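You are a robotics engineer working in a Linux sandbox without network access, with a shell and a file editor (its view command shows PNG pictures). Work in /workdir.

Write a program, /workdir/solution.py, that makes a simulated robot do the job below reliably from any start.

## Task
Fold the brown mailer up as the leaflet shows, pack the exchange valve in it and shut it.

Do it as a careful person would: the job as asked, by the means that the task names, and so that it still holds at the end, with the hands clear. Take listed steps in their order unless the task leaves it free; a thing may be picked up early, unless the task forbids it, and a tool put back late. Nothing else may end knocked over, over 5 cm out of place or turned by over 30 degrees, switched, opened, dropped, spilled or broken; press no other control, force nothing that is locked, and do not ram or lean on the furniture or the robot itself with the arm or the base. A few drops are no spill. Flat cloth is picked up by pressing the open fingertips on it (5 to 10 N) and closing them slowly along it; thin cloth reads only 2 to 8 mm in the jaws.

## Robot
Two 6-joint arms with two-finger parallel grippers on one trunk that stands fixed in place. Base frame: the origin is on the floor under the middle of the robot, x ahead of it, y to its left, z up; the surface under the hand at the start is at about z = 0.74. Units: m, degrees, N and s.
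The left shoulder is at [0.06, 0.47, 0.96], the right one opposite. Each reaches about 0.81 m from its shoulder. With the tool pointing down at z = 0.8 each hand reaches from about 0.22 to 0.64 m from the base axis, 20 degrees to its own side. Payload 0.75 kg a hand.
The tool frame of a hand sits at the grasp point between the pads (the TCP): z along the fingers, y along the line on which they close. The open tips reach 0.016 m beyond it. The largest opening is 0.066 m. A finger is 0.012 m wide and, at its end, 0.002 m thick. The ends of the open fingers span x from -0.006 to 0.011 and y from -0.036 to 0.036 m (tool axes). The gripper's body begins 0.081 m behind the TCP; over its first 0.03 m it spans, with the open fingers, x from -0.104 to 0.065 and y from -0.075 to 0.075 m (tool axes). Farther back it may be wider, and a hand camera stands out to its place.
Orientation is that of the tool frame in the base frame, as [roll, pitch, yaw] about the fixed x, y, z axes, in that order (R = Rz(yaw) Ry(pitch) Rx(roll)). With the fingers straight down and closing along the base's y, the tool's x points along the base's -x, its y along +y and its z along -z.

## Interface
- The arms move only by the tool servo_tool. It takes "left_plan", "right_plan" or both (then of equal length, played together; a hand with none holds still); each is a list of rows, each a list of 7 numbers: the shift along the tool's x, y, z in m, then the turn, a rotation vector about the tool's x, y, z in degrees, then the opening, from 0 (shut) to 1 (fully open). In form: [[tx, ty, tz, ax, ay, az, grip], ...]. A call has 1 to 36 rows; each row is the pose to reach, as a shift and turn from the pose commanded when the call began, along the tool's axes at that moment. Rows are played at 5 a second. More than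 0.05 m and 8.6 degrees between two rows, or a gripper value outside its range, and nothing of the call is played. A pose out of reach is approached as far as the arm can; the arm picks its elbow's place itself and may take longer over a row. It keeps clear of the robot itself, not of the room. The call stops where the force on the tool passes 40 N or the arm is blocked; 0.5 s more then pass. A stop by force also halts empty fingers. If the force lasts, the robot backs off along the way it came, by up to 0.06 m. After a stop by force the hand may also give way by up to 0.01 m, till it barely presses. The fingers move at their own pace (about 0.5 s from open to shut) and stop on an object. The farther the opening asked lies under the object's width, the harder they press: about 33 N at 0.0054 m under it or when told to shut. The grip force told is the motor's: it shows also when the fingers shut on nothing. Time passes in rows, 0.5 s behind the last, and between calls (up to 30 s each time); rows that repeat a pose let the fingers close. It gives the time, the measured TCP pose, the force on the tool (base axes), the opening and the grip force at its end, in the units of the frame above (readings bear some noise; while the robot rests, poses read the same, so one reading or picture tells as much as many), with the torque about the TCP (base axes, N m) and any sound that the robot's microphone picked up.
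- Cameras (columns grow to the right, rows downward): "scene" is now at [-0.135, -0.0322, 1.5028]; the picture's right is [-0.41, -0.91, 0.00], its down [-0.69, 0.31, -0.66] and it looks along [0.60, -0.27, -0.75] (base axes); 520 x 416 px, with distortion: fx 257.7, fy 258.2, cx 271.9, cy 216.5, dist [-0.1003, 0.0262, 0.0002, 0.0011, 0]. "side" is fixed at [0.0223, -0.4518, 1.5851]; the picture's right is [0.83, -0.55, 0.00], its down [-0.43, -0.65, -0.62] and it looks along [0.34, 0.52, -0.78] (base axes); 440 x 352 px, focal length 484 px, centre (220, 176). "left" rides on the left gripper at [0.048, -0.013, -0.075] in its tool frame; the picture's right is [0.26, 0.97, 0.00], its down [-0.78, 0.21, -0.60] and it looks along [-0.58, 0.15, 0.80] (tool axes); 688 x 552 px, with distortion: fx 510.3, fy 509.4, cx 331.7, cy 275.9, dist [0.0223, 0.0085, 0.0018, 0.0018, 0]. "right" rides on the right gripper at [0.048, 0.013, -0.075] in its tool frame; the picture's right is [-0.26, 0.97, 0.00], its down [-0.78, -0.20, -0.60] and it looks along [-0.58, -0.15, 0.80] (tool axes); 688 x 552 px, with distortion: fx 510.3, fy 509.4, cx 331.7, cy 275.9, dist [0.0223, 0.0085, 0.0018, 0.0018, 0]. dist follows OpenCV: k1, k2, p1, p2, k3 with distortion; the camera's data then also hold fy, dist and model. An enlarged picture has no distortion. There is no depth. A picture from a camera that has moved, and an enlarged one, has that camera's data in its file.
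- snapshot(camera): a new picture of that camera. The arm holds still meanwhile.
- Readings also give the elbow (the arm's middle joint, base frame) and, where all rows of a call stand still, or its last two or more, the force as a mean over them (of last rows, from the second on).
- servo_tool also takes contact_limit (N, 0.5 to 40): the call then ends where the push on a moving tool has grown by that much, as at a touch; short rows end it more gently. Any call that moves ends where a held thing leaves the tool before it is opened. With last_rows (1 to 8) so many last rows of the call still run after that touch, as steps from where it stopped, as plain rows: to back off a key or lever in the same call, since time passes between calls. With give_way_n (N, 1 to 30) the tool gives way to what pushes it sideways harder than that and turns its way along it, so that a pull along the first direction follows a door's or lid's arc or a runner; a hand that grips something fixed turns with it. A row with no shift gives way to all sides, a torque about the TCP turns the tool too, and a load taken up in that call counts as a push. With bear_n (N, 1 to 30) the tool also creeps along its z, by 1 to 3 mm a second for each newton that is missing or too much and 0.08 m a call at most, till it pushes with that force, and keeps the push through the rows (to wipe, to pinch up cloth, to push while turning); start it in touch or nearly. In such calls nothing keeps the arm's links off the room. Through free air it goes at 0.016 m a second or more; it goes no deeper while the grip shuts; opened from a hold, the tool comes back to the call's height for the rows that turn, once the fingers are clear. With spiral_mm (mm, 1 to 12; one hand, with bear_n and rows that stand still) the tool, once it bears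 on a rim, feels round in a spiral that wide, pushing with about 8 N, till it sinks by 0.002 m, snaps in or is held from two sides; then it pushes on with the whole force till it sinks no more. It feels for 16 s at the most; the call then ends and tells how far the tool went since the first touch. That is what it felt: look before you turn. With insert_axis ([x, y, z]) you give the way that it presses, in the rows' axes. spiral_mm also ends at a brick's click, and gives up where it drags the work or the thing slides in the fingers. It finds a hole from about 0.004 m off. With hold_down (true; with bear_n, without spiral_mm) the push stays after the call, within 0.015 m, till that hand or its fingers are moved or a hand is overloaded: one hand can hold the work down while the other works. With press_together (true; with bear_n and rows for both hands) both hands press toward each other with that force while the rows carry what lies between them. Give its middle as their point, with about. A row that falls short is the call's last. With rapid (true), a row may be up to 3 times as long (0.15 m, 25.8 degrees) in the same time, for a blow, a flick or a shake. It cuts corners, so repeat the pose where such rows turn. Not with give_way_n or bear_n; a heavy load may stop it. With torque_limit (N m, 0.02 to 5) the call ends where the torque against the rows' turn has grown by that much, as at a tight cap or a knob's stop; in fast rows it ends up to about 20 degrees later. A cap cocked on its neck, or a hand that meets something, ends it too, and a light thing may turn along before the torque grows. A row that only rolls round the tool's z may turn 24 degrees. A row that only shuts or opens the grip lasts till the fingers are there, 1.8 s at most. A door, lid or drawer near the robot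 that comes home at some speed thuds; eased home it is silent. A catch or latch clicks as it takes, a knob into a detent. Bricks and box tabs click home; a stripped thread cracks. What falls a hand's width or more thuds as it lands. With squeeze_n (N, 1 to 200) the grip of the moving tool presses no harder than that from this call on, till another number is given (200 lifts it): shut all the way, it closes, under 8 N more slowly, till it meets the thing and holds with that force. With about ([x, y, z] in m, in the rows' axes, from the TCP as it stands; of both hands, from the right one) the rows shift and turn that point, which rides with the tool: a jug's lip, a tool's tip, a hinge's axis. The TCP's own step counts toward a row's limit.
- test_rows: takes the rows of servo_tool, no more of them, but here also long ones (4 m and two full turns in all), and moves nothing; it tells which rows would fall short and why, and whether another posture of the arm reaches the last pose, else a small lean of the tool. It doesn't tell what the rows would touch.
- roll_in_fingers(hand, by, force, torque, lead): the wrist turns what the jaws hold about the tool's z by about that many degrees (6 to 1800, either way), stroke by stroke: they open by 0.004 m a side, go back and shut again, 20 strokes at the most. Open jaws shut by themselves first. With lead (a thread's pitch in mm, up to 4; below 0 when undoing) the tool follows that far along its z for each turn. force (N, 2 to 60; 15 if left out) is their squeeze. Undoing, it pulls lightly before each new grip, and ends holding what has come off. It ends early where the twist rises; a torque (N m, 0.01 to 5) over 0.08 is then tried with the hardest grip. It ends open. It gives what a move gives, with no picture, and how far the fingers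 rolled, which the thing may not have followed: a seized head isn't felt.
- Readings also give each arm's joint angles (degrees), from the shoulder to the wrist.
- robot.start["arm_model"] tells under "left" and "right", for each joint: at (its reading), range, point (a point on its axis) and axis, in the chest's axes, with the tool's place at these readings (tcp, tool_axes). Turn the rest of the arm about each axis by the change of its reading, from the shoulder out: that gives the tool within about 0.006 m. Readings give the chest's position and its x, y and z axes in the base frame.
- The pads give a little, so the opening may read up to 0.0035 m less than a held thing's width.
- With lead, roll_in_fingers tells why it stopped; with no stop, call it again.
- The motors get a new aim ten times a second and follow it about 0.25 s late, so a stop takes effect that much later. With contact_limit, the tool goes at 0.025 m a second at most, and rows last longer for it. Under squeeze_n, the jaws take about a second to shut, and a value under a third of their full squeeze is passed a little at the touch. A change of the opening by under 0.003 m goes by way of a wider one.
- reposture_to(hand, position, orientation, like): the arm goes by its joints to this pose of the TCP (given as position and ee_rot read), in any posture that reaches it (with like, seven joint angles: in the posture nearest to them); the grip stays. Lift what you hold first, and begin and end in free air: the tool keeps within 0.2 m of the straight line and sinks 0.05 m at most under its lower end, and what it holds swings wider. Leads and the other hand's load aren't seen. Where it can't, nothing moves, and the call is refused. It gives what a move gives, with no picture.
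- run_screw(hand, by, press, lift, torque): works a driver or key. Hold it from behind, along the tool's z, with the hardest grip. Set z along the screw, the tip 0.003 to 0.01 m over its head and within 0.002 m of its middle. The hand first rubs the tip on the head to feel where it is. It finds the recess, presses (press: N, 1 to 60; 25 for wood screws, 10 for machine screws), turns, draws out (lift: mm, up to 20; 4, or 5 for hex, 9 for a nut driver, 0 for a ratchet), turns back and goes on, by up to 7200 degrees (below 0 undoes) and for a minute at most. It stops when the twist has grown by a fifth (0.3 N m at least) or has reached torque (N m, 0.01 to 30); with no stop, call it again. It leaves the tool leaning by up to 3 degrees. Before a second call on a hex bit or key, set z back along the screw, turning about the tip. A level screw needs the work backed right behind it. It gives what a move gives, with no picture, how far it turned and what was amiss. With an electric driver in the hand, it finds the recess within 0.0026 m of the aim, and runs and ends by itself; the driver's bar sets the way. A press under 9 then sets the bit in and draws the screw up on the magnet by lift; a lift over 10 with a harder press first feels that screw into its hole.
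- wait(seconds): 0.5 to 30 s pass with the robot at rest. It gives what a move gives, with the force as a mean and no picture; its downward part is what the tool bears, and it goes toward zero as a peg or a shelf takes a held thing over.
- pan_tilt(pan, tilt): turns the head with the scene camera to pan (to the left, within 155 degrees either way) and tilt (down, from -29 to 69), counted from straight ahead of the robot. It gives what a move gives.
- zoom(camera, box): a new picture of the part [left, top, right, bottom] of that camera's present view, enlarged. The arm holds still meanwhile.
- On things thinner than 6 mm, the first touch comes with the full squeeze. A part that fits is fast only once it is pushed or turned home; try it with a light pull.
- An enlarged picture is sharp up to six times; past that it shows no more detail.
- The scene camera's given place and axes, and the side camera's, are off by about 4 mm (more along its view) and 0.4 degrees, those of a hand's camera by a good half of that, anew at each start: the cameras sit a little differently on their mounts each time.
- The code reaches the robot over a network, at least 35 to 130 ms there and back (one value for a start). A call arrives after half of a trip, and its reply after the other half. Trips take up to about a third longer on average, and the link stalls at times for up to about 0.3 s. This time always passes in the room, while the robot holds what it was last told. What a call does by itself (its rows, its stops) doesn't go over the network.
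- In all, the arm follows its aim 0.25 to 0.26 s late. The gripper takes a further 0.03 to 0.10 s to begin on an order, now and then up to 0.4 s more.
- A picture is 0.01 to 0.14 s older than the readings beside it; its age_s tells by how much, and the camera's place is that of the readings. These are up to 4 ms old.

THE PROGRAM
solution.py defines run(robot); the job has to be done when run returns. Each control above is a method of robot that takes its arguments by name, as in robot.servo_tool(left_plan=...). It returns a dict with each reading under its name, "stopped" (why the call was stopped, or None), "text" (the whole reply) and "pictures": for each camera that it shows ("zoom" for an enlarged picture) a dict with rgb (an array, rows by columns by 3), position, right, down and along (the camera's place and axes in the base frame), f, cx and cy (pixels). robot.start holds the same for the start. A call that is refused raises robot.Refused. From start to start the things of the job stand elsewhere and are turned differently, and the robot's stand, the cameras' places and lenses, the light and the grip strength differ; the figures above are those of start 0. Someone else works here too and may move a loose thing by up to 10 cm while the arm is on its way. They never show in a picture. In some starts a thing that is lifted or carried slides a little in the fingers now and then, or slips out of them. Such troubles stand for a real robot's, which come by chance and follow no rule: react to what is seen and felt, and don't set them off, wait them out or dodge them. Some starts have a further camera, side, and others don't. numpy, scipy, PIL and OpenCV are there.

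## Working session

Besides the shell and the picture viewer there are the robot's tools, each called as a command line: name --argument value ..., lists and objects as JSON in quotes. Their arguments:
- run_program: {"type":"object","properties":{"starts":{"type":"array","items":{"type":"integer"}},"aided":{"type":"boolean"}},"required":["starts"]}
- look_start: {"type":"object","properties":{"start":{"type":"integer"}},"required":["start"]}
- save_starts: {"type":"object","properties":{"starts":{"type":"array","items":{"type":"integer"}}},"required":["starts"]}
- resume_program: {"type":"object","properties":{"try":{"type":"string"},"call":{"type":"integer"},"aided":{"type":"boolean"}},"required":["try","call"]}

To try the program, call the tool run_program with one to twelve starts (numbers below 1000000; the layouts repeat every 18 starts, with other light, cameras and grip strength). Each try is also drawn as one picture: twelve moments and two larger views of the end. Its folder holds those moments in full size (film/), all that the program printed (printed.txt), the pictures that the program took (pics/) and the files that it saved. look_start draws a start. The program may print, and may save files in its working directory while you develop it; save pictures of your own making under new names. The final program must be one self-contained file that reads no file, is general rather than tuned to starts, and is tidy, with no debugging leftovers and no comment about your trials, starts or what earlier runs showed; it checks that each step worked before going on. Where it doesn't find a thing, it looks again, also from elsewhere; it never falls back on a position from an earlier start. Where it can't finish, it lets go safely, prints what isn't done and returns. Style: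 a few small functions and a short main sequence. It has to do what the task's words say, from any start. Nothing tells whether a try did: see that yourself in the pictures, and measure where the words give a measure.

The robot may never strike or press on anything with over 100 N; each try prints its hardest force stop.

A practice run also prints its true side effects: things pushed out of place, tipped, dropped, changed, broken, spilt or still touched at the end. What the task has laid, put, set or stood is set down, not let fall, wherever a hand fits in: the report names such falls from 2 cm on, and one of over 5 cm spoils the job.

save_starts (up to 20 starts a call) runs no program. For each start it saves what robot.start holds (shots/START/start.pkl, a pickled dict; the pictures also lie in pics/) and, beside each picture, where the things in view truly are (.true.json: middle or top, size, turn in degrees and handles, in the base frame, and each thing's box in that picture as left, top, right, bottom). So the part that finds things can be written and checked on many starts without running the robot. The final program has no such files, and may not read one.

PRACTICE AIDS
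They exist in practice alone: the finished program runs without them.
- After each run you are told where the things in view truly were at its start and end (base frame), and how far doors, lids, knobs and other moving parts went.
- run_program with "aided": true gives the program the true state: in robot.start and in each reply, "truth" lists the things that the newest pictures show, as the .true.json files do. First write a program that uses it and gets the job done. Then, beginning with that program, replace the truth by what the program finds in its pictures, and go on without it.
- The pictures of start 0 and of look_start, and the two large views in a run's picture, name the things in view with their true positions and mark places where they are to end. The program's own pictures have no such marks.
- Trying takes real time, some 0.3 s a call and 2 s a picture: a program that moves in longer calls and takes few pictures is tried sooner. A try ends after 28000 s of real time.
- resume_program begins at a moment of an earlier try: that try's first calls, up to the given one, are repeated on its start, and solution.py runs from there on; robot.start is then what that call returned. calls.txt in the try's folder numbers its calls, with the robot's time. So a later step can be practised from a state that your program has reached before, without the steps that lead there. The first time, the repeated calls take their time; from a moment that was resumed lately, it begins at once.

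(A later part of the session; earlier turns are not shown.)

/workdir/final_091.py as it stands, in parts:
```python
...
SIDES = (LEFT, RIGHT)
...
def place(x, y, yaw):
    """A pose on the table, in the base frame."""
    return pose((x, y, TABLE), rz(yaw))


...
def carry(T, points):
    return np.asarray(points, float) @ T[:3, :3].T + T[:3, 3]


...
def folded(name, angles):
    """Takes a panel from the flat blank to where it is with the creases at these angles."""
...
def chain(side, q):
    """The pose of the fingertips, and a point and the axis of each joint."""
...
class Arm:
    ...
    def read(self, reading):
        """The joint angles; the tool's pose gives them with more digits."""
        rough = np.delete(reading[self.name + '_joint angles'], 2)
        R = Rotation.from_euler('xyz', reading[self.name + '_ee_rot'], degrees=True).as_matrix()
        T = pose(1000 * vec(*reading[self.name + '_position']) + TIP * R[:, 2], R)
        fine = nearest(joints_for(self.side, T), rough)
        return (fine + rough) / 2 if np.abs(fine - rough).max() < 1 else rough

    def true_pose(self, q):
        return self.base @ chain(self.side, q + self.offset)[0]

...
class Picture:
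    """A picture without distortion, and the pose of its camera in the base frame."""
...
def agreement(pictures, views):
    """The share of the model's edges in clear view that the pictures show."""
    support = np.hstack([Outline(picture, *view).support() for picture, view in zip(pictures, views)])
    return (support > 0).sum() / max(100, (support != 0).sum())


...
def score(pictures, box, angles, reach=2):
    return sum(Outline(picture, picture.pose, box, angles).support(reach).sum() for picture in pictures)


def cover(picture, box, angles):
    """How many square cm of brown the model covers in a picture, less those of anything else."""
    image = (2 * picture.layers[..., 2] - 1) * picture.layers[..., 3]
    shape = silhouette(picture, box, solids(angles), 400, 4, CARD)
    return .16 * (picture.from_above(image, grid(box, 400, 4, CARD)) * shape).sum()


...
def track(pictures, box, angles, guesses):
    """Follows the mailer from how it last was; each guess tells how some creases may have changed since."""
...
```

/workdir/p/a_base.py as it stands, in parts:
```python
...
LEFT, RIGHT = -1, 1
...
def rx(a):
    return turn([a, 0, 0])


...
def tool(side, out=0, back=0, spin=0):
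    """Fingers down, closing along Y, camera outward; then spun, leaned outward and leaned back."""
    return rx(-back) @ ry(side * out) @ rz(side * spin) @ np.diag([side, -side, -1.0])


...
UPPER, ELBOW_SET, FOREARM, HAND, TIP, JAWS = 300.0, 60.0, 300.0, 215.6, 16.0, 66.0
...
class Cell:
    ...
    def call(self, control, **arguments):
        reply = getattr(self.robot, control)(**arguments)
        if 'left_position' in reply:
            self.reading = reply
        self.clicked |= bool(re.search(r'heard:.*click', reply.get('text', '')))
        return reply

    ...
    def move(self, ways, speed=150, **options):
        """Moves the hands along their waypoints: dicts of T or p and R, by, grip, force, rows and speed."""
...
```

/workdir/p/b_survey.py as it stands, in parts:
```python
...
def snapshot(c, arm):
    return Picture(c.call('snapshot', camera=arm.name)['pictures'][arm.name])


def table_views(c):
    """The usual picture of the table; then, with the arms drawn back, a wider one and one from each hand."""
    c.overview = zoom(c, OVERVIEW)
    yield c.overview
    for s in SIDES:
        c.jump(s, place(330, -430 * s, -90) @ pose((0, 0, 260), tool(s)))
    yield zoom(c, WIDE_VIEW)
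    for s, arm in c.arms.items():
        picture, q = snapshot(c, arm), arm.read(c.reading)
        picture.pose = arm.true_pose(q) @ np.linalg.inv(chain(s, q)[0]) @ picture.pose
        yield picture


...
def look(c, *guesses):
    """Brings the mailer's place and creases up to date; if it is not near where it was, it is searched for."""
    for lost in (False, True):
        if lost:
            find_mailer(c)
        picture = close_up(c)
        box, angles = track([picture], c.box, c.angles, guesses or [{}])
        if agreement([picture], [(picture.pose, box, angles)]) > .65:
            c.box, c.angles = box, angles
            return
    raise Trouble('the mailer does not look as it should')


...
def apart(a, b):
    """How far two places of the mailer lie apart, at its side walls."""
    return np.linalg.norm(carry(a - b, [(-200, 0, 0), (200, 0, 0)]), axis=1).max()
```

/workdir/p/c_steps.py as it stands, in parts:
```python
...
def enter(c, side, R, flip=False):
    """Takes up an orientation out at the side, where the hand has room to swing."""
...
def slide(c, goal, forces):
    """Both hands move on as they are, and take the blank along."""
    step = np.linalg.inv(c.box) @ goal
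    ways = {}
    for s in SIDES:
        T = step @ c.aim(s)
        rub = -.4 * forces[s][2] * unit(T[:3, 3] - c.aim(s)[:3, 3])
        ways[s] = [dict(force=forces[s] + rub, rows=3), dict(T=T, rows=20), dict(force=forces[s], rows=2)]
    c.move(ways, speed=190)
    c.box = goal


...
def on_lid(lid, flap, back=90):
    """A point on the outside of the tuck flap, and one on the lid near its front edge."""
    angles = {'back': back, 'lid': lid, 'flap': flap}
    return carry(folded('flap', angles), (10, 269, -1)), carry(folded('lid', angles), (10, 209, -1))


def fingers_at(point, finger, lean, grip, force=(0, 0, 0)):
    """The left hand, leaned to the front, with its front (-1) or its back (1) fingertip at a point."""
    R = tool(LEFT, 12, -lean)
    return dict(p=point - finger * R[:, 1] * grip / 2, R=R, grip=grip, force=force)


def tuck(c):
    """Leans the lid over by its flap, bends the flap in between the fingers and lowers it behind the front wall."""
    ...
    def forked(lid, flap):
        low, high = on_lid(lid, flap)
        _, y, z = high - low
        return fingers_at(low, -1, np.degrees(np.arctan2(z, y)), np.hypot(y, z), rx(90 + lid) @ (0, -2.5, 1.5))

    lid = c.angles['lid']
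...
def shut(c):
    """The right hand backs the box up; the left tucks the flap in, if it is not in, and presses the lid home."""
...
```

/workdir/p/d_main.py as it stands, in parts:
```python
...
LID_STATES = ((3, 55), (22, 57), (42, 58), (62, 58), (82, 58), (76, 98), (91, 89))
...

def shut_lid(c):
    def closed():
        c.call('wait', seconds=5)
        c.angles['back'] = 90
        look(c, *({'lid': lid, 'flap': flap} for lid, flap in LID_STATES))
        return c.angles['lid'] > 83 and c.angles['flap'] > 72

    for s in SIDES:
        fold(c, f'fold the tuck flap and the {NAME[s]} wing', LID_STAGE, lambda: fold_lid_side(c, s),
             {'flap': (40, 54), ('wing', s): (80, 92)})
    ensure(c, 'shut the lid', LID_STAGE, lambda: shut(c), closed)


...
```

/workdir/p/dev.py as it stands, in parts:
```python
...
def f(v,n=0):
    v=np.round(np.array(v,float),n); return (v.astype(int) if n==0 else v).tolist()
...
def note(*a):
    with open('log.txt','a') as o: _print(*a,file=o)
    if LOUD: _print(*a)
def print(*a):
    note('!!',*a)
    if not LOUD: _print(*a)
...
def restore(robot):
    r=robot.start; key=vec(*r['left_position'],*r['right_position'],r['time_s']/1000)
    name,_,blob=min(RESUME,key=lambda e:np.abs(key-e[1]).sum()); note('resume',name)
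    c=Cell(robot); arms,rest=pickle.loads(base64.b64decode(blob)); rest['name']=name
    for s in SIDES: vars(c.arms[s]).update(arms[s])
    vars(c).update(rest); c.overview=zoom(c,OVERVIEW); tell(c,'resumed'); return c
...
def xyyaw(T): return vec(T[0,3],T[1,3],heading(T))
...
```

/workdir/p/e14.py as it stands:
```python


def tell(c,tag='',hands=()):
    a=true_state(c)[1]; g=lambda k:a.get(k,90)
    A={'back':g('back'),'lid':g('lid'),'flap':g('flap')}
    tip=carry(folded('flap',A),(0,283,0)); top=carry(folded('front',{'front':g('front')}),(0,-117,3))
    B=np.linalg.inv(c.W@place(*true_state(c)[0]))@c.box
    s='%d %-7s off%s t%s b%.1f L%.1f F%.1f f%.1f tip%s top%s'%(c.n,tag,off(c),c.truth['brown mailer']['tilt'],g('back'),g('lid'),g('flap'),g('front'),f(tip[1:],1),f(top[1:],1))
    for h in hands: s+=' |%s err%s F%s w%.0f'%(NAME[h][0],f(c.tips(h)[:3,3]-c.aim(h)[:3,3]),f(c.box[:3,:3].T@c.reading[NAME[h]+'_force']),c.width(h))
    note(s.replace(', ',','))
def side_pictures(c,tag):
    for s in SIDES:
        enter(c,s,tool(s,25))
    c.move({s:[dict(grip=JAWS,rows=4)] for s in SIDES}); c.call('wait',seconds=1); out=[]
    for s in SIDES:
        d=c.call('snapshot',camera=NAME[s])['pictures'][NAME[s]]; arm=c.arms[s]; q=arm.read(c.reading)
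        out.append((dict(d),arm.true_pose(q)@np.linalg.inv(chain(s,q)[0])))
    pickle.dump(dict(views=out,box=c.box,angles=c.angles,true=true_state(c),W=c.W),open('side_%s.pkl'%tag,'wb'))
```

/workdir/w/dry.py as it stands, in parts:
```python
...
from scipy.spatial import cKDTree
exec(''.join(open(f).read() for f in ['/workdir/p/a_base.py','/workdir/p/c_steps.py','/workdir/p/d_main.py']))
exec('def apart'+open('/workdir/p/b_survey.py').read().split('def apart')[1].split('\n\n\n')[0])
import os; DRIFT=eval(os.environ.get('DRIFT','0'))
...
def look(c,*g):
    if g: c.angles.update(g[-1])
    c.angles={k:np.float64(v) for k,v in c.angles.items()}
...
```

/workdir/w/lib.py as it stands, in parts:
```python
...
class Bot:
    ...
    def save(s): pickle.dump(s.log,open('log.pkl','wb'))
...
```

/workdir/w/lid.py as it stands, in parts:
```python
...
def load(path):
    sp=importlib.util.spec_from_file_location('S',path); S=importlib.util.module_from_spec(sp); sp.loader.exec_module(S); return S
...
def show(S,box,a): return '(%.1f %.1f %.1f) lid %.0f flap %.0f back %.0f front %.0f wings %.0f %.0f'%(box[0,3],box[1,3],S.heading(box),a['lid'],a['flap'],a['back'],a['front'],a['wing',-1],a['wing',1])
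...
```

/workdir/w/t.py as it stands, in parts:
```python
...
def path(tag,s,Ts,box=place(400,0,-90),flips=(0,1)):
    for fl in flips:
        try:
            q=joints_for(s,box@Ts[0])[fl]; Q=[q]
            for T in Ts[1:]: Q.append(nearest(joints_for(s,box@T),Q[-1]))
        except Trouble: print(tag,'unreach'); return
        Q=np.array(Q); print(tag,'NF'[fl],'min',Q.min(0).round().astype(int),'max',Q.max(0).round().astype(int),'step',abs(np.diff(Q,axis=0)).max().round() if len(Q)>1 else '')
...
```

```bash
cd /workdir; for d in runs/069_start[78] runs/074_*; do echo $d; grep -hE "^[0-9]+ (r12|r16|in|let|held) " $d/log.txt | tail -5 | sed 's/|r.*//' | cut -c1-110; done; python - <<'E'
import pickle,numpy as np
from PIL import Image
d=pickle.load(open('runs/093_start81/side_end.pkl','rb'))
Image.fromarray(np.hstack([v[0]['rgb'] for v in d['views']])).save('w/a.png')
E
```

```text
runs/069_start7
350 r12 off[-0.0,1.5,0.2] lid=50 flap=96 |l err[-2,1,-2] F[0,-2,3] w47.7 
351 r16 off[-0.0,2.5,0.2] lid=59 flap=102 |l err[0,-4,-4] F[0,-3,4] w40.9 
352 in off[-0.0,2.5,0.2] lid=69 flap=104 |l err[1,-1,0] F[0,-2,5] w40.9 
353 let off[-0.0,2.5,0.2] lid=76 flap=101 |l err[-1,3,0] F[-2,0,3] w49.0 
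355 held off[0.0,0.5,-0.8]  |l err[-1,0,-2] F[-4,-4,7] w32.9 
runs/069_start8
363 r12 off[0.4,2.2,0.2] lid=50 flap=93 |l err[-1,-1,-1] F[-1,-2,4] w48.3 
364 r16 off[0.4,2.2,0.2] lid=60 flap=102 |l err[-1,-5,-5] F[0,-3,3] w40.7 
365 in off[0.4,2.2,-0.8] lid=69 flap=105 |l err[1,-2,0] F[1,-2,4] w40.7 
366 let off[0.4,2.2,-0.8] lid=75 flap=102 |l err[0,3,2] F[-1,0,2] w48.0 
368 held off[1.4,2.2,-0.8]  |l err[-1,0,-1] F[-7,-4,8] w32.9 
runs/074_start37
302 r12 off[1.4,-0.7,-0.6] lid=45 flap=94 |l err[-1,0,-1] F[1,-1,4] w48.7 
303 r16 off[2.3,0.3,-0.6] lid=57 flap=100 |l err[1,-4,-3] F[1,-2,3] w41.6 
305 in off[2.3,1.3,-0.6] lid=69 |l err[2,-3,0] F[1,-2,4] w39.9 
306 let off[2.3,0.3,-0.6] lid=76 flap=101 |l err[0,3,0] F[-3,-1,3] w47.7 
308 held off[2.3,0.3,-0.6]  |l err[-1,-1,-1] F[-4,-4,8] w32.3 
runs/074_start39
328 r12 off[-1.4,0.2,0.2] lid=47 flap=96 |l err[0,-1,1] F[2,-1,4] w47.8 
329 r16 off[-0.4,1.2,0.2] lid=57 flap=106 |l err[2,-5,-1] F[0,-3,4] w40.1 
330 in off[-0.4,1.2,0.2] lid=69 flap=108 |l err[1,-3,0] F[1,-3,5] w40.1 
331 let off[-1.4,1.2,0.2] front=89 lid=74 flap=101 |l err[0,2,2] F[-1,-1,2] w48.6 
333 held off[-0.4,1.2,0.2]  |l err[-1,0,-1] F[-5,-4,8] w32.6 
runs/074_start40
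318 r12 off[0.6,2.4,-0.2] lid=48 flap=98 |l err[-1,3,-2] F[-1,0,5] w48.0 
319 r16 off[0.6,2.4,-0.2] lid=58 flap=107 |l err[1,-3,-4] F[-1,-2,3] w40.4 
320 in off[0.6,2.4,-0.2] lid=69 |l err[1,-3,1] F[0,-3,5] w40.2 
321 let off[0.5,1.4,-0.2] front=87 lid=75 flap=99 |l err[0,3,1] F[-3,-1,3] w48.5 
323 held off[0.5,1.4,-0.2]  |l err[-1,0,-1] F[-6,-4,8] w32.6 
runs/074_start41
308 r12 off[0.4,2.0,0.3] lid=48 flap=96 |l err[-1,1,-1] F[0,-1,4] w48.6 
309 r16 off[0.4,2.0,0.3] lid=58 flap=104 |l err[1,-5,-3] F[-1,-3,4] w40.2 
310 in off[0.4,2.0,0.3] lid=69 flap=106 |l err[2,-2,1] F[1,-2,5] w40.2 
311 let off[0.4,2.0,0.3] lid=76 flap=101 |l err[-1,2,-1] F[-3,-2,2] w48.1 
313 held off[0.4,2.0,0.3]  |l err[-1,0,-1] F[-4,-3,7] w33.3 
runs/074_start46
317 r12 off[0.4,-0.2,-0.6] lid=49 flap=96 |l err[-1,0,-1] F[-1,-2,4] w48.2 
318 r16 off[1.4,2.8,-0.6] lid=60 flap=100 |l err[1,-5,-3] F[-1,-3,4] w44.3 
319 in off[1.4,2.8,-0.6] lid=69 flap=105 |l err[1,-2,1] F[1,-2,6] w40.9 
320 let off[1.4,2.8,-0.6] lid=76 flap=102 |l err[-1,3,0] F[-2,0,3] w48.8 
322 held off[1.4,2.8,-0.6]  |l err[-1,0,-1] F[-5,-4,9] w32.8 
runs/074_start49
135 held off[0.4,8.1,-1.0] front=154 Lfe=-51 Rfe=-51 |l err[0,3,2] F[-2,-4,10] w24.5
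149 held off[-1.9,1.3,0.0] back=84 |l err[-1,2,1] F[-3,-2,2] w0.0
153 held off[-1.9,1.3,0.0]  |l err[1,-2,1] F[1,4,-3] w0.0
161 held off[0.9,0.6,0.1] back=84 
165 held off[0.8,1.6,0.1] Rfe=158 
runs/074_start51
339 r12 off[0.0,1.7,0.5] lid=50 flap=94 |l err[0,0,-1] F[0,-2,5] w47.8 
340 r16 off[0.0,2.7,-0.5] lid=61 flap=102 |l err[1,-6,-5] F[-1,-2,3] w40.4 
341 in off[0.0,2.7,-0.5] lid=69 flap=106 |l err[3,-2,2] F[-1,-3,7] w39.8 
342 let off[0.0,2.7,-0.5] lid=76 flap=101 |l err[1,3,0] F[-2,0,2] w47.5 
344 held off[0.0,1.7,-0.5]  |l err[-1,0,-1] F[-5,-4,8] w33.1 
runs/074_start53
325 r12 off[0.4,0.1,-0.3] lid=50 flap=96 |l err[0,-2,-1] F[1,-2,4] w47.8 
326 r16 off[0.3,3.1,-0.3] lid=61 flap=102 |l err[1,-6,-3] F[0,-2,4] w40.2 
327 in off[0.3,4.1,-0.3] lid=69 flap=106 |l err[2,-3,1] F[-1,-4,7] w40.3 
328 let off[0.3,3.1,-0.3] lid=75 flap=102 |l err[-1,3,1] F[-2,0,2] w48.2 
330 held off[0.3,3.1,-0.3]  |l err[0,2,-1] F[-3,-2,8] w32.9 
```

View /workdir/w/a.png

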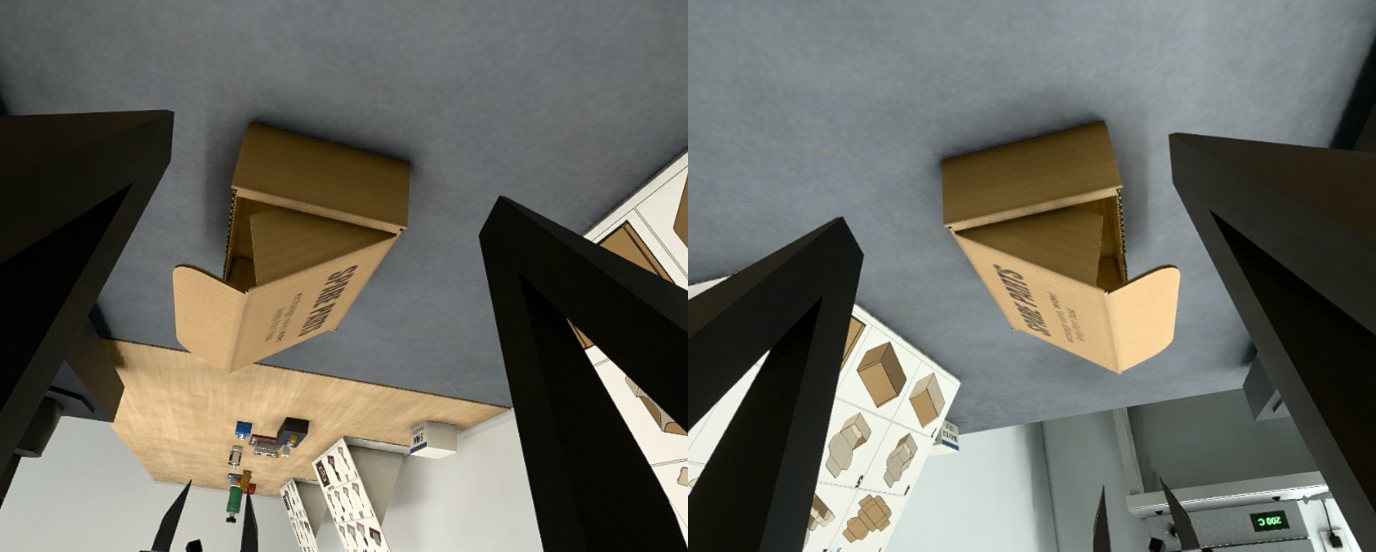

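```bash
cd /workdir; cp -r p p_old7; python - <<'E'
import re
def sub(fn,a,b):
    s=open(fn).read(); assert s.count(a)==1,(fn,a,s.count(a)); open(fn,'w').write(s.replace(a,b))
B='p/b_survey.py'
sub(B,'''def table_views(c):''','''def hand_view(c, side):
    """A picture from a calibrated hand, with the pose that its camera truly has."""
    arm = c.arms[side]
    picture, q = snapshot(c, arm), arm.read(c.reading)
    picture.pose = arm.true_pose(q) @ np.linalg.inv(chain(side, q)[0]) @ picture.pose
    return picture


def table_views(c):''')
sub(B,'''    for s, arm in c.arms.items():
        picture, q = snapshot(c, arm), arm.read(c.reading)
        picture.pose = arm.true_pose(q) @ np.linalg.inv(chain(s, q)[0]) @ picture.pose
        yield picture
''','''    for s in SIDES:
        yield hand_view(c, s)
''')
sub(B,'''        box, angles = track([picture], c.box, c.angles, guesses or [{}])
''','''        box, angles = track([picture], c.box, c.angles, guesses or [{}])
        if apart(box, c.box) > 20:      # From so far off, a fit may stop halfway.
            box, angles = track([picture], box, c.angles, guesses or [{}])
''')
E
cat > w/side.py <<'E'
import sys,pickle,time; sys.path.insert(0,'w')
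from lid import *
S=load('/workdir/final_091.py')
for fn in sys.argv[1:]:
    d=pickle.load(open(fn,'rb')); p=S.Picture(d['views'][1][0]); p.pose=d['views'][1][1]@p.pose
    box=d['W']@S.place(*d['true'][0]); a={**d['angles'],'back':90}
    for lid,flap in S.LID_STATES:
        t=time.time(); b,n=S.track([p],box,a,[{'lid':lid,'flap':flap}])
        print('  ',(lid,flap),show(S,b,n),'score %.0f cover %.0f agree %.2f'%(S.score([p],b,n),S.cover(p,b,n),S.agreement([p],[(p.pose,b,n)])),'%.1fs'%(time.time()-t))
E
python w/side.py runs/093_start81/side_end.pkl; grep -n "def tuck" -A26 p/c_steps.py | head -3; python - <<'E'
import numpy as np,sys
sys.path.insert(0,'/workdir/w')
from lid import *
S=load('/workdir/final_091.py')
for l,f in((48,95),(52,103),(56,111),(62,111),(70,111),(44,95),(52,111)):
    lo,hi=S.on_lid(l,f); _,y,z=hi-lo; print(l,f,np.round(lo,1),np.round(hi,1),'lean %.0f grip %.0f'%(np.degrees(np.arctan2(z,y)),np.hypot(y,z)),'tip',np.round(S.carry(S.folded('flap',dict(back=90,lid=l,flap=f)),(0,283,0)),1))
E
```

```text
   (3, 55) (405.5 -6.0 -90.4) lid 39 flap 92 back 90 front 96 wings 90 88 score 71 cover 638 agree 0.59 0.3s
   (22, 57) (405.0 -5.5 -91.8) lid 56 flap 53 back 89 front 98 wings 90 89 score 365 cover 792 agree 0.87 0.3s
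   (42, 58) (405.0 -5.5 -91.8) lid 56 flap 53 back 89 front 98 wings 90 89 score 369 cover 792 agree 0.88 0.3s
   (62, 58) (405.0 -5.5 -91.8) lid 56 flap 53 back 89 front 98 wings 90 89 score 370 cover 792 agree 0.88 0.3s
   (82, 58) (407.5 -5.6 -91.5) lid 94 flap 79 back 90 front 94 wings 90 89 score 148 cover 487 agree 0.66 0.3s
   (76, 98) (407.4 -5.6 -91.5) lid 95 flap 76 back 90 front 94 wings 90 89 score 168 cover 487 agree 0.68 0.3s
   (91, 89) (407.6 -5.6 -91.6) lid 94 flap 79 back 91 front 94 wings 90 89 score 146 cover 486 agree 0.65 0.3s
492:def tuck(c):
493-    """Leans the lid over by its flap, bends the flap in between the fingers and lowers it behind the front wall."""
494-    def led(lid, flap, push=0, pull=0, back=90):
48 95 [ 10.  -50.5 107.4] [ 10.   -7.5 123. ] lean 20 grip 46 tip [  0.  -58.1  95.7]
52 103 [ 10.  -49.1  96.8] [ 10.  -11.8 118.2] lean 30 grip 43 tip [  0.  -54.1  83.7]
56 111 [ 10.  -46.5  87.3] [ 10.  -15.7 113.1] lean 40 grip 40 tip [  0.  -48.7  73.5]
62 111 [ 10.  -48.8  76.2] [ 10.  -20.9 105. ] lean 46 grip 40 tip [  0.  -49.5  62.1]
70 111 [ 10.  -50.1  61. ] [ 10.  -26.4  93.4] lean 54 grip 40 tip [  0.  -48.8  47. ]
44 95 [ 10.  -46.9 115. ] [ 10.   -3.  127.5] lean 16 grip 46 tip [  0.  -55.3 103.7]
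52 111 [ 10.  -44.3  94.6] [ 10.  -11.8 118.2] lean 36 grip 40 tip [  0.  -47.5  80.9]
```

```bash
cd /workdir; python - <<'E'
def sub(fn,a,b):
    s=open(fn).read(); assert s.count(a)==1,(fn,a,s.count(a)); open(fn,'w').write(s.replace(a,b))
D='p/d_main.py'
print(open(D).read().split('def shut_lid')[1].split('JOB =')[0])
sub(D,'''        c.call('wait', seconds=5)
        c.angles['back'] = 90
        look(c, *({'lid': lid, 'flap': flap} for lid, flap in LID_STATES))
''','''        look_at_lid(c)
''')
sub(D,'''def shut_lid(c):''','''def look_at_lid(c):
    """From the front a half-open lid looks much like a shut one, so the right hand looks at it from the side."""
    guesses = [{'lid': lid, 'flap': flap} for lid, flap in LID_STATES]
    c.call('wait', seconds=5)
    c.angles['back'] = 90
    look(c, *guesses)
    enter(c, RIGHT, tool(RIGHT, 25))
    c.move({RIGHT: [dict(grip=JAWS, rows=6)]})
    _, angles = track([hand_view(c, RIGHT)], c.box, c.angles, guesses)
    c.angles.update(lid=angles['lid'], flap=angles['flap'])


def shut_lid(c):''')
C='p/c_steps.py'
sub(C,'''        return fingers_at(low, -1, np.degrees(np.arctan2(z, y)), np.hypot(y, z), rx(90 + lid) @ (0, -2.5, 1.5))
''','''        force = (0, np.interp(lid, (56, 70), (4.5, 3)), np.interp(lid, (56, 70), (-.5, -2.5)))
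        return fingers_at(low, -1, np.degrees(np.arctan2(z, y)), np.hypot(y, z), force)
''')
E
cat > p/e15.py <<'E'
LOUD=True
def again(c):
    look_at_lid(c); tell(c,'end'); note('seen',f(xyyaw(c.box),1),f([c.angles[k] for k in('back','lid','flap','front')]))
def run(robot):
    c=restore(robot); shut(c); again(c); side_pictures(c,'end')
E
cat p/e14.py p/e15.py > p/e16.py; ./mk p/e16.py 091_start81 304
```

```text
(c):
    def closed():
        c.call('wait', seconds=5)
        c.angles['back'] = 90
        look(c, *({'lid': lid, 'flap': flap} for lid, flap in LID_STATES))
        return c.angles['lid'] > 83 and c.angles['flap'] > 72

    for s in SIDES:
        fold(c, f'fold the tuck flap and the {NAME[s]} wing', LID_STAGE, lambda: fold_lid_side(c, s),
             {'flap': (40, 54), ('wing', s): (80, 92)})
    ensure(c, 'shut the lid', LID_STAGE, lambda: shut(c), closed)
```

resume_program --try "091_start81" --call 304 --aided true

```text
start 81: the program ran to its end; ended at 998 s after 23 calls; force stops 0; side effects: none; picture: runs/094_start81/film.png
truly, at the start (base frame, m): brown mailer middle [0.331, 0.122, 0.741], turned -91.0 degrees; exchange valve middle [0.255, -0.172, 0.763], turned 132.0 degrees; brown mailer inside top [0.335, 0.122, 0.743], turned -91.0 degrees; brown mailer right inner wall middle [0.327, -0.069, 0.741], turned to 0.0 degrees (shut 90.0, open 0.0); brown mailer right wall top middle [0.328, -0.037, 0.741], turned to 0.0 degrees (shut 90.0, open 0.0); brown mailer right outer wall middle [0.328, -0.005, 0.741], turned to -0.0 degrees (shut 90.0, open 0.0); brown mailer right back ear middle [0.415, 0.0, 0.741], turned to 0.0 degrees (shut 90.0, open 0.0); brown mailer right front ear middle [0.242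, 0.003, 0.741], turned to -0.0 degrees (shut 90.0, open 0.0); brown mailer left outer wall middle [0.333, 0.25, 0.741], turned to -0.0 degrees (shut 90.0, open 0.0); brown mailer left wall top middle [0.334, 0.282, 0.741], turned to 0.0 degrees (shut 90.0, open 0.0); brown mailer left back ear middle [0.42, 0.242, 0.741], turned to 0.0 degrees (shut 90.0, open 0.0); brown mailer left inner wall middle [0.334, 0.314, 0.741], turned to 0.0 degrees (shut 90.0, open 0.0); brown mailer right lid wing middle [0.504, 0.011, 0.741], turned to 0.0 degrees (shut 90.0, open 0.0); brown mailer left front ear middle [0.246, 0.245, 0.741], turned to -0.0 degrees (shut 90.0, open 0.0); brown mailer back wall middle [0.419, 0.121, 0.741], turned to -0.0 degrees (shut 90.0, open 0.0); brown mailer front wall middle [0.243, 0.124, 0.741], turned to 0.0 degrees (shut 90.0, open 0.0)
truly, at the end (base frame, m): brown mailer middle [0.404, -0.01, 0.741], turned -92.0 degrees; exchange valve middle [0.409, -0.011, 0.766], turned 89.0 degrees; brown mailer left wall top middle [0.407, 0.085, 0.8], turned to 85.7 degrees (shut 90.0, open 0.0); brown mailer right wall top middle [0.401, -0.105, 0.8], turned to 89.3 degrees (shut 90.0, open 0.0); brown mailer left outer wall middle [0.407, 0.088, 0.771], turned to 89.5 degrees (shut 90.0, open 0.0); brown mailer right outer wall middle [0.401, -0.109, 0.771], turned to 89.5 degrees (shut 90.0, open 0.0); brown mailer left inner wall middle [0.407, 0.081, 0.771], turned to 93.5 degrees (shut 90.0, open 0.0); brown mailer left lid wing middle [0.407, 0.077, 0.776], turned to 89.8 degrees (shut 90.0, open 0.0); brown mailer right inner wall middle [0.401, -0.102, 0.771], turned to 90.0 degrees (shut 90.0, open 0.0); brown mailer right lid wing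 middle [0.402, -0.097, 0.776], turned to 90.6 degrees (shut 90.0, open 0.0); brown mailer lid middle [0.405, -0.01, 0.797], turned to 91.2 degrees (shut 90.0, open 0.0); brown mailer front wall middle [0.345, -0.008, 0.77], turned to 88.9 degrees (shut 90.0, open 0.0); brown mailer tuck flap middle [0.348, -0.009, 0.769], turned to 88.3 degrees (shut 90.0, open 0.0); brown mailer back wall middle [0.463, -0.012, 0.771], turned to 91.1 degrees (shut 90.0, open 0.0); leaflet middle [0.728, 0.17, 0.873], turned -90.0 degrees
truly, parts that move: brown mailer right inner wall turns from 90 (shut) to 0 (open) degrees: 0 at the start, 0 to 90 on the way, 90 at the end; brown mailer right wall top turns from 90 (shut) to 0 (open) degrees: 0 at the start, 0 to 89.3 on the way, 89.3 at the end; brown mailer right outer wall turns from 90 (shut) to 0 (open) degrees: -0 at the start, -0 to 89.5 on the way, 89.5 at the end; brown mailer right back ear turns from 90 (shut) to 0 (open) degrees: 0 at the start, 0 to 89.5 on the way, 89.5 at the end; brown mailer right front ear turns from 90 (shut) to 0 (open) degrees: -0 at the start, -0 to 89.5 on the way, 89.5 at the end; brown mailer left outer wall turns from 90 (shut) to 0 (open) degrees: -0 at the start, -0 to 89.5 on the way, 89.5 at the end; brown mailer left wall top turns from 90 (shut) to 0 (open) degrees: 0 at the start, 0 to 85.7 on the way, 85.7 at the end; brown mailer left back ear turns from 90 (shut) to 0 (open) degrees: 0 at the start, 0 to 0 on the way, 0 at the end
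resume 091_start81:304
305 resumed off[-1.5,1.5,-0.2] t0 b90.0 L-0.9 F48.1 f91.2 tip[23.9,210.0] top[-56.3,59.5]
309 ready   off[-1.5,1.5,0.3] t0 b86.3 L-0.9 F48.1 f91.2 tip[37.4,211.8] top[-56.3,59.5] |l err[2,-2,0] F[7,6,2] w48 |r err[-4,-1,1] F[2,-4,2] w0
310 r12     off[-1.5,1.5,0.3] t0 b91.3 L51.7 F93.7 f91.2 tip[-63.1,86.0] top[-56.3,59.5] |l err[0,0,-1] F[0,-2,4] w48 |r err[-1,0,3] F[-3,7,-2] w0
311 r16     off[-1.6,3.5,0.3] t0 b91.3 L59.3 F110.0 f91.2 tip[-51.6,64.9] top[-56.3,59.5] |l err[0,0,1] F[1,-3,4] w40 |r err[-1,0,3] F[-1,5,-2] w0
312 in      off[-1.6,3.5,-0.7] t0 b91.3 L68.9 F107.8 f91.2 tip[-53.0,46.7] top[-56.3,59.5] |l err[0,-1,0] F[1,-5,5] w40 |r err[-1,0,3] F[-2,5,-2] w0
313 let     off[-1.6,3.5,-0.7] t0 b91.3 L75.6 F100.1 f88.9 tip[-57.7,34.0] top[-58.6,59.5] |l err[0,2,0] F[-2,0,3] w49 |r err[-1,-1,3] F[-2,5,-2] w0
314 pressed off[-1.5,2.5,-0.7] t0 b91.3 L91.0 F88.6 f88.9 tip[-57.0,3.4] top[-58.6,59.5] |l err[-1,0,-2] F[-4,-3,8] w33 |r err[-1,0,4] F[-1,3,-1] w0
315 held    off[-1.5,2.5,-0.7] t0 b91.3 L91.0 F88.5 f88.9 tip[-57.1,3.4] top[-58.6,59.5] |l err[-1,0,-1] F[-5,-4,8] w33 |r err[-2,0,5] F[-2,2,0] w0
318 LOOK [404,-10,-92] q0.95 {front+5 flap-6 Lt+5 Li-4 Rt+5} off[-0.7,1.7,0.0] t0 b91.3 L91.2 F88.3 f88.9 tip[-57.1,3.0] top[-58.6,59.5]
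321 end     off[-0.7,1.7,0.0] t0 b91.3 L91.2 F88.3 f88.9 tip[-57.1,3.0] top[-58.6,59.5]
seen [401.3, -4.9, -91.7] [89, 92, 79, 93]
```

```bash
cd /workdir; sed -i "s/c.angles\['lid'\] > 83 and c.angles\['flap'\] > 72/c.angles['lid'] > 85 and c.angles['flap'] > 68/" p/d_main.py; cat > w/var.py <<'E'
# print variants of tuck(): python w/var.py name 'old=>new' ...
import sys
s=open('/workdir/p/c_steps.py').read(); s='def tuck'+s.split('def tuck')[1].split('\n\n\n')[0]
for r in sys.argv[2:]:
    a,b=r.split('=>'); assert a in s,a; s=s.replace(a,b)
print(s.replace('def tuck','def '+sys.argv[1])+'\n')
E
cat > p/e15.py <<'E'
LOUD=True
def again(c):
    look_at_lid(c); c.call('snapshot',camera='right'); tell(c,'end'); note('seen',f(xyyaw(c.box),1),f([c.angles[k] for k in('back','lid','flap','front')]))
E
(cat p/e14.py p/e15.py; python w/var.py tuck '111=>122'; echo "def run(robot):
    c=restore(robot); shut(c); again(c); c.call('wait',seconds=30); c.call('snapshot',camera='right'); tell(c,'later')") > p/e16.py; ./mk p/e16.py 091_start81 304
```

```text
(no output)
```

resume_program --try "091_start81" --call 304 --aided true

```text
start 81: the program ran to its end; ended at 1025 s after 20 calls; force stops 0; side effects: none; picture: runs/095_start81/film.png
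truly, at the start (base frame, m): brown mailer middle [0.331, 0.122, 0.741], turned -91.0 degrees; exchange valve middle [0.255, -0.172, 0.763], turned 132.0 degrees; brown mailer inside top [0.335, 0.122, 0.743], turned -91.0 degrees; brown mailer right inner wall middle [0.327, -0.069, 0.741], turned to 0.0 degrees (shut 90.0, open 0.0); brown mailer right wall top middle [0.328, -0.037, 0.741], turned to 0.0 degrees (shut 90.0, open 0.0); brown mailer right outer wall middle [0.328, -0.005, 0.741], turned to -0.0 degrees (shut 90.0, open 0.0); brown mailer right back ear middle [0.415, 0.0, 0.741], turned to 0.0 degrees (shut 90.0, open 0.0); brown mailer right front ear middle [0.242, 0.003, 0.741], turned to -0.0 degrees (shut 90.0, open 0.0); brown mailer left outer wall middle [0.333, 0.25, 0.741], turned to -0.0 degrees (shut 90.0, open 0.0); brown mailer left wall top middle [0.334, 0.282, 0.741], turned to 0.0 degrees (shut 90.0, open 0.0); brown mailer left back ear middle [0.42, 0.242, 0.741], turned to 0.0 degrees (shut 90.0, open 0.0); brown mailer left inner wall middle [0.334, 0.314, 0.741], turned to 0.0 degrees (shut 90.0, open 0.0); brown mailer right lid wing middle [0.504, 0.011, 0.741], turned to 0.0 degrees (shut 90.0, open 0.0); brown mailer left front ear middle [0.246, 0.245, 0.741], turned to -0.0 degrees (shut 90.0, open 0.0); brown mailer back wall middle [0.419, 0.121, 0.741], turned to -0.0 degrees (shut 90.0, open 0.0); brown mailer front wall middle [0.243, 0.124, 0.741], turned to 0.0 degrees (shut 90.0, open 0.0)
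truly, at the end (base frame, m): brown mailer middle [0.404, -0.01, 0.741], turned -92.0 degrees; exchange valve middle [0.409, -0.011, 0.766], turned 89.0 degrees; brown mailer left wall top middle [0.408, 0.085, 0.8], turned to 85.7 degrees (shut 90.0, open 0.0); brown mailer right wall top middle [0.4, -0.105, 0.8], turned to 89.3 degrees (shut 90.0, open 0.0); brown mailer left outer wall middle [0.408, 0.088, 0.771], turned to 89.5 degrees (shut 90.0, open 0.0); brown mailer right outer wall middle [0.4, -0.109, 0.771], turned to 89.5 degrees (shut 90.0, open 0.0); brown mailer right front ear middle [0.367, -0.104, 0.77], turned to 89.5 degrees (shut 90.0, open 0.0); brown mailer left inner wall middle [0.408, 0.081, 0.771], turned to 93.5 degrees (shut 90.0, open 0.0); brown mailer left lid wing middle [0.408, 0.077, 0.776], turned to 89.8 degrees (shut 90.0, open 0.0); brown mailer right inner wall middle [0.4, -0.101, 0.771], turned to 90.0 degrees (shut 90.0, open 0.0); brown mailer right lid wing middle [0.401, -0.097, 0.776], turned to 90.6 degrees (shut 90.0, open 0.0); brown mailer right back ear middle [0.433, -0.106, 0.769], turned to 89.5 degrees (shut 90.0, open 0.0); brown mailer lid middle [0.404, -0.01, 0.797], turned to 91.1 degrees (shut 90.0, open 0.0); brown mailer front wall middle [0.345, -0.008, 0.77], turned to 89.0 degrees (shut 90.0, open 0.0); brown mailer tuck flap middle [0.348, -0.008, 0.769], turned to 88.5 degrees (shut 90.0, open 0.0); brown mailer back wall middle [0.462, -0.012, 0.771], turned to 91.2 degrees (shut 90.0, open 0.0)
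truly, parts that move: brown mailer right inner wall turns from 90 (shut) to 0 (open) degrees: 0 at the start, 0 to 90 on the way, 90 at the end; brown mailer right wall top turns from 90 (shut) to 0 (open) degrees: 0 at the start, 0 to 89.3 on the way, 89.3 at the end; brown mailer right outer wall turns from 90 (shut) to 0 (open) degrees: -0 at the start, -0 to 89.5 on the way, 89.5 at the end; brown mailer right back ear turns from 90 (shut) to 0 (open) degrees: 0 at the start, 0 to 89.5 on the way, 89.5 at the end; brown mailer right front ear turns from 90 (shut) to 0 (open) degrees: -0 at the start, -0 to 89.5 on the way, 89.5 at the end; brown mailer left outer wall turns from 90 (shut) to 0 (open) degrees: -0 at the start, -0 to 89.5 on the way, 89.5 at the end; brown mailer left wall top turns from 90 (shut) to 0 (open) degrees: 0 at the start, 0 to 85.7 on the way, 85.7 at the end; brown mailer left back ear turns from 90 (shut) to 0 (open) degrees: 0 at the start, 0 to 0 on the way, 0 at the end
resume 091_start81:304
305 resumed off[-1.5,1.5,-0.2] t0 b90.0 L-0.9 F48.1 f91.2 tip[23.9,210.0] top[-56.3,59.5]
309 ready   off[-1.5,1.5,0.3] t0 b86.3 L-0.9 F48.1 f91.2 tip[37.4,211.8] top[-56.3,59.5] |l err[2,-1,2] F[7,6,1] w48 |r err[-5,-1,1] F[1,-3,1] w0
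310 r12     off[-1.5,1.5,0.3] t0 b91.3 L51.9 F92.3 f91.2 tip[-64.2,86.3] top[-56.3,59.5] |l err[0,-1,-1] F[0,-2,4] w48 |r err[-1,0,3] F[-3,5,-2] w0
311 r16     off[-1.6,3.5,-0.7] t0 b91.3 L57.8 F122.4 f91.2 tip[-40.4,66.6] top[-56.3,59.5] |l err[1,1,2] F[0,-3,4] w37 |r err[-1,0,4] F[-3,8,-2] w0
312 in      off[-1.6,4.5,-0.7] t0 b91.3 L70.0 F120.7 f91.2 tip[-41.1,45.4] top[-56.3,59.5] |l err[0,0,-1] F[1,-1,2] w34 |r err[-1,0,3] F[-3,7,-3] w0
313 let     off[-1.6,3.5,-0.7] t0 b91.3 L75.6 F101.2 f90.7 tip[-56.7,33.9] top[-56.8,59.5] |l err[0,3,1] F[-2,0,3] w49 |r err[-1,0,4] F[-3,6,-3] w0
314 pressed off[-1.6,3.5,-0.7] t0 b91.3 L91.0 F88.6 f89.0 tip[-57.0,3.4] top[-58.5,59.5] |l err[-1,-1,-1] F[-3,-3,4] w33 |r err[-1,-1,4] F[-1,3,-1] w0
315 held    off[-1.6,3.5,-0.7] t0 b91.3 L91.0 F88.6 f89.0 tip[-57.0,3.4] top[-58.5,59.5] |l err[-1,-1,-1] F[-4,-3,7] w33 |r err[-1,-1,6] F[-1,2,-2] w0
318 LOOK [404,-10,-92] q0.97 {front+5 flap+34 Lt+5 Li-4 Rt+4} off[-0.6,1.9,0.0] t0 b91.3 L91.1 F88.5 f89.0 tip[-57.0,3.2] top[-58.5,59.5]
VISION OFF
322 end     off[-0.6,1.9,0.0] t0 b91.3 L91.1 F88.5 f89.0 tip[-57.0,3.2] top[-58.5,59.5]
seen [401.1, -4.8, -92.3] [89, 92, 80, 94]
324 later   off[-0.6,1.9,0.0] t0 b91.3 L91.1 F88.5 f89.0 tip[-57.0,3.2] top[-58.5,59.5]
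```

```bash
cd /workdir; (cat p/e14.py p/e15.py; python w/var.py bad 'np.hypot(y, z), force)=>np.hypot(y, z), (0,0,-3))'; echo "def run(robot):
    global tuck,LOUD
    c=restore(robot); good=tuck; tuck=bad; LOUD=False; shut(c); LOUD=True; again(c); tuck=good
    for k in range(2):
        if c.angles['lid']>85: break
        centre(c,*LID_STAGE); shut(c); again(c)") > p/e16.py; ./mk p/e16.py 091_start81 304
```

```text
(no output)
```

resume_program --try "091_start81" --call 304 --aided true

```text
start 81: the program ran to its end; ended at 1126 s after 64 calls; force stops 0; side effects: none; picture: runs/096_start81/film.png
truly, at the start (base frame, m): brown mailer middle [0.331, 0.122, 0.741], turned -91.0 degrees; exchange valve middle [0.255, -0.172, 0.763], turned 132.0 degrees; brown mailer inside top [0.335, 0.122, 0.743], turned -91.0 degrees; brown mailer right inner wall middle [0.327, -0.069, 0.741], turned to 0.0 degrees (shut 90.0, open 0.0); brown mailer right wall top middle [0.328, -0.037, 0.741], turned to 0.0 degrees (shut 90.0, open 0.0); brown mailer right outer wall middle [0.328, -0.005, 0.741], turned to -0.0 degrees (shut 90.0, open 0.0); brown mailer right back ear middle [0.415, 0.0, 0.741], turned to 0.0 degrees (shut 90.0, open 0.0); brown mailer right front ear middle [0.242, 0.003, 0.741], turned to -0.0 degrees (shut 90.0, open 0.0); brown mailer left outer wall middle [0.333, 0.25, 0.741], turned to -0.0 degrees (shut 90.0, open 0.0); brown mailer left wall top middle [0.334, 0.282, 0.741], turned to 0.0 degrees (shut 90.0, open 0.0); brown mailer left back ear middle [0.42, 0.242, 0.741], turned to 0.0 degrees (shut 90.0, open 0.0); brown mailer left inner wall middle [0.334, 0.314, 0.741], turned to 0.0 degrees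 (shut 90.0, open 0.0); brown mailer right lid wing middle [0.504, 0.011, 0.741], turned to 0.0 degrees (shut 90.0, open 0.0); brown mailer left front ear middle [0.246, 0.245, 0.741], turned to -0.0 degrees (shut 90.0, open 0.0); brown mailer back wall middle [0.419, 0.121, 0.741], turned to -0.0 degrees (shut 90.0, open 0.0); brown mailer front wall middle [0.243, 0.124, 0.741], turned to 0.0 degrees (shut 90.0, open 0.0)
truly, at the end (base frame, m): brown mailer middle [0.426, -0.011, 0.741], turned -102.0 degrees; exchange valve middle [0.429, -0.012, 0.766], turned 82.0 degrees; brown mailer right wall top middle [0.407, -0.105, 0.8], turned to 89.4 degrees (shut 90.0, open 0.0); brown mailer right lid wing middle [0.404, -0.096, 0.806], turned to 90.4 degrees (shut 90.0, open 0.0); brown mailer left wall top middle [0.445, 0.082, 0.8], turned to 86.2 degrees (shut 90.0, open 0.0); brown mailer left lid wing middle [0.439, 0.075, 0.806], turned to 89.8 degrees (shut 90.0, open 0.0); brown mailer right outer wall middle [0.406, -0.108, 0.771], turned to 89.5 degrees (shut 90.0, open 0.0); brown mailer right front ear middle [0.375, -0.098, 0.769], turned to 89.5 degrees (shut 90.0, open 0.0); brown mailer right inner wall middle [0.408, -0.101, 0.771], turned to 89.9 degrees (shut 90.0, open 0.0); brown mailer left outer wall middle [0.446, 0.085, 0.771], turned to 89.5 degrees (shut 90.0, open 0.0); brown mailer right back ear middle [0.439, -0.111, 0.769], turned to 89.5 degrees (shut 90.0, open 0.0); brown mailer left inner wall middle [0.444, 0.078, 0.771], turned to 93.1 degrees (shut 90.0, open 0.0); brown mailer tuck flap middle [0.377, -0.001, 0.824], turned to 105.3 degrees (shut 90.0, open 0.0); brown mailer lid middle [0.432, -0.013, 0.824], turned to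 63.2 degrees (shut 90.0, open 0.0); brown mailer front wall middle [0.369, 0.0, 0.77], turned to 91.3 degrees (shut 90.0, open 0.0); brown mailer back wall middle [0.483, -0.023, 0.771], turned to 91.1 degrees (shut 90.0, open 0.0)
truly, parts that move: brown mailer right inner wall turns from 90 (shut) to 0 (open) degrees: 0 at the start, 0 to 90 on the way, 89.9 at the end; brown mailer right wall top turns from 90 (shut) to 0 (open) degrees: 0 at the start, 0 to 89.4 on the way, 89.4 at the end; brown mailer right outer wall turns from 90 (shut) to 0 (open) degrees: -0 at the start, -0 to 90.5 on the way, 89.5 at the end; brown mailer right back ear turns from 90 (shut) to 0 (open) degrees: 0 at the start, 0 to 90.1 on the way, 89.5 at the end; brown mailer right front ear turns from 90 (shut) to 0 (open) degrees: -0 at the start, -0 to 90.1 on the way, 89.5 at the end; brown mailer left outer wall turns from 90 (shut) to 0 (open) degrees: -0 at the start, -0 to 90.4 on the way, 89.5 at the end; brown mailer left wall top turns from 90 (shut) to 0 (open) degrees: 0 at the start, 0 to 86.2 on the way, 86.2 at the end; brown mailer left back ear turns from 90 (shut) to 0 (open) degrees: 0 at the start, 0 to 0 on the way, 0 at the end
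4] |l err[1,-8,-3] F[-9,-8,10] w32 |r err[9,13,5] F[1,4,-1] w0
332 held    off[3.3,28.0,-12.0] t0 b91.3 L85.8 F57.3 f91.4 tip[-87.6,24.3] top[-56.1,59.4] |l err[1,-8,-3] F[-8,-7,9] w32 |r err[9,13,5] F[2,4,-3] w0
335 LOOK [437,-19,-104] q0.92 {front~+9 flap+31 Lt+5 Li-4 Rt+4 Rw-4} off[0.0,-0.2,-0.1] t0 b91.3 L53.5 F55.6 f91.4 tip[-84.5,108.8] top[-56.1,59.4]
VISION OFF
339 end     off[0.0,-0.2,-0.1] t0 b91.3 L53.5 F55.6 f91.4 tip[-84.5,108.8] top[-56.1,59.4]
seen [436.3, -13.2, -103.6] [92, 55, 56, 101]
   [343 servo_tool brown mailer moved [0.437, -0.019, 0.741]>[0.408, -0.009, 0.741] yaw -96.0 tilt 0]
   [343 servo_tool exchange valve moved [0.442, -0.02, 0.766]>[0.413, -0.01, 0.766] yaw 87.0 tilt 0]
345 LOOK [408,-9,-96] q0.79 {front~+6 lid+7 Lt+5} off[-0.2,0.6,0.2] t0 b91.3 L49.1 F55.4 f91.3 tip[-80.4,119.8] top[-56.2,59.5]
351 LOOK [402,-8,-94] q0.79 {front~+5 lid+12 Lt+5 Rt+4 Rw-4} off[0.7,0.6,0.1] t0 b91.3 L45.3 F55.4 f91.3 tip[-76.1,128.8] top[-56.2,59.5]
355 ready   off[0.7,1.6,-0.1] t0 b91.3 L54.0 F61.5 f91.3 tip[-83.0,102.7] top[-56.2,59.5] |l err[1,1,0] F[-1,-1,2] w4 |r err[1,-2,-1] F[2,-5,1] w0
   [356 servo_tool brown mailer moved [0.403, -0.008, 0.741]>[0.423, -0.011, 0.741] yaw -100.0 tilt 0]
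   [356 servo_tool exchange valve moved [0.407, -0.009, 0.766]>[0.427, -0.012, 0.766] yaw 83.0 tilt 0]
356 r12     off[2.3,21.8,-6.1] t0 b91.1 L34.8 F117.0 f91.3 tip[-33.9,106.8] top[-56.2,59.5] |l err[1,-2,0] F[-3,-5,2] w52 |r err[9,13,1] F[-2,10,0] w0
357 r16     off[1.4,20.7,-7.1] t0 b91.0 L40.6 F118.5 f91.3 tip[-36.8,96.9] top[-56.2,59.5] |l err[-1,3,3] F[1,-3,4] w40 |r err[8,10,3] F[-1,8,-3] w0
358 in      off[1.4,20.7,-7.1] t0 b91.1 L56.0 F115.7 f91.3 tip[-45.9,70.6] top[-56.2,59.5] |l err[-3,1,-3] F[0,-2,2] w40 |r err[8,10,3] F[0,8,-3] w0
359 let     off[1.4,20.7,-7.1] t0 b91.1 L61.2 F104.5 f91.3 tip[-56.4,62.7] top[-56.2,59.5] |l err[2,-7,-4] F[-3,-5,2] w47 |r err[8,10,3] F[0,7,-2] w0
360 pressed off[1.5,19.7,-8.1] t0 b91.1 L69.1 F104.2 f91.3 tip[-56.0,47.0] top[-56.2,59.5] |l err[2,-6,0] F[-8,-6,10] w32 |r err[8,9,4] F[1,3,-2] w0
361 held    off[1.4,20.7,-8.1] t0 b91.1 L69.1 F104.3 f91.3 tip[-55.9,47.0] top[-56.2,59.5] |l err[3,-6,1] F[-8,-7,11] w32 |r err[7,10,5] F[2,3,-2] w0
364 LOOK [426,-11,-102] q0.97 {front~+5 Lt+5 Rt+4 Rw-5} off[-0.7,1.8,-0.2] t0 b91.1 L63.2 F105.3 f91.3 tip[-55.7,58.6] top[-56.2,59.5]
368 end     off[-0.7,1.8,-0.2] t0 b91.1 L63.2 F105.3 f91.3 tip[-55.7,58.6] top[-56.2,59.5]
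seen [423.2, -5.5, -101.4] [90, 63, 105, 96]
```

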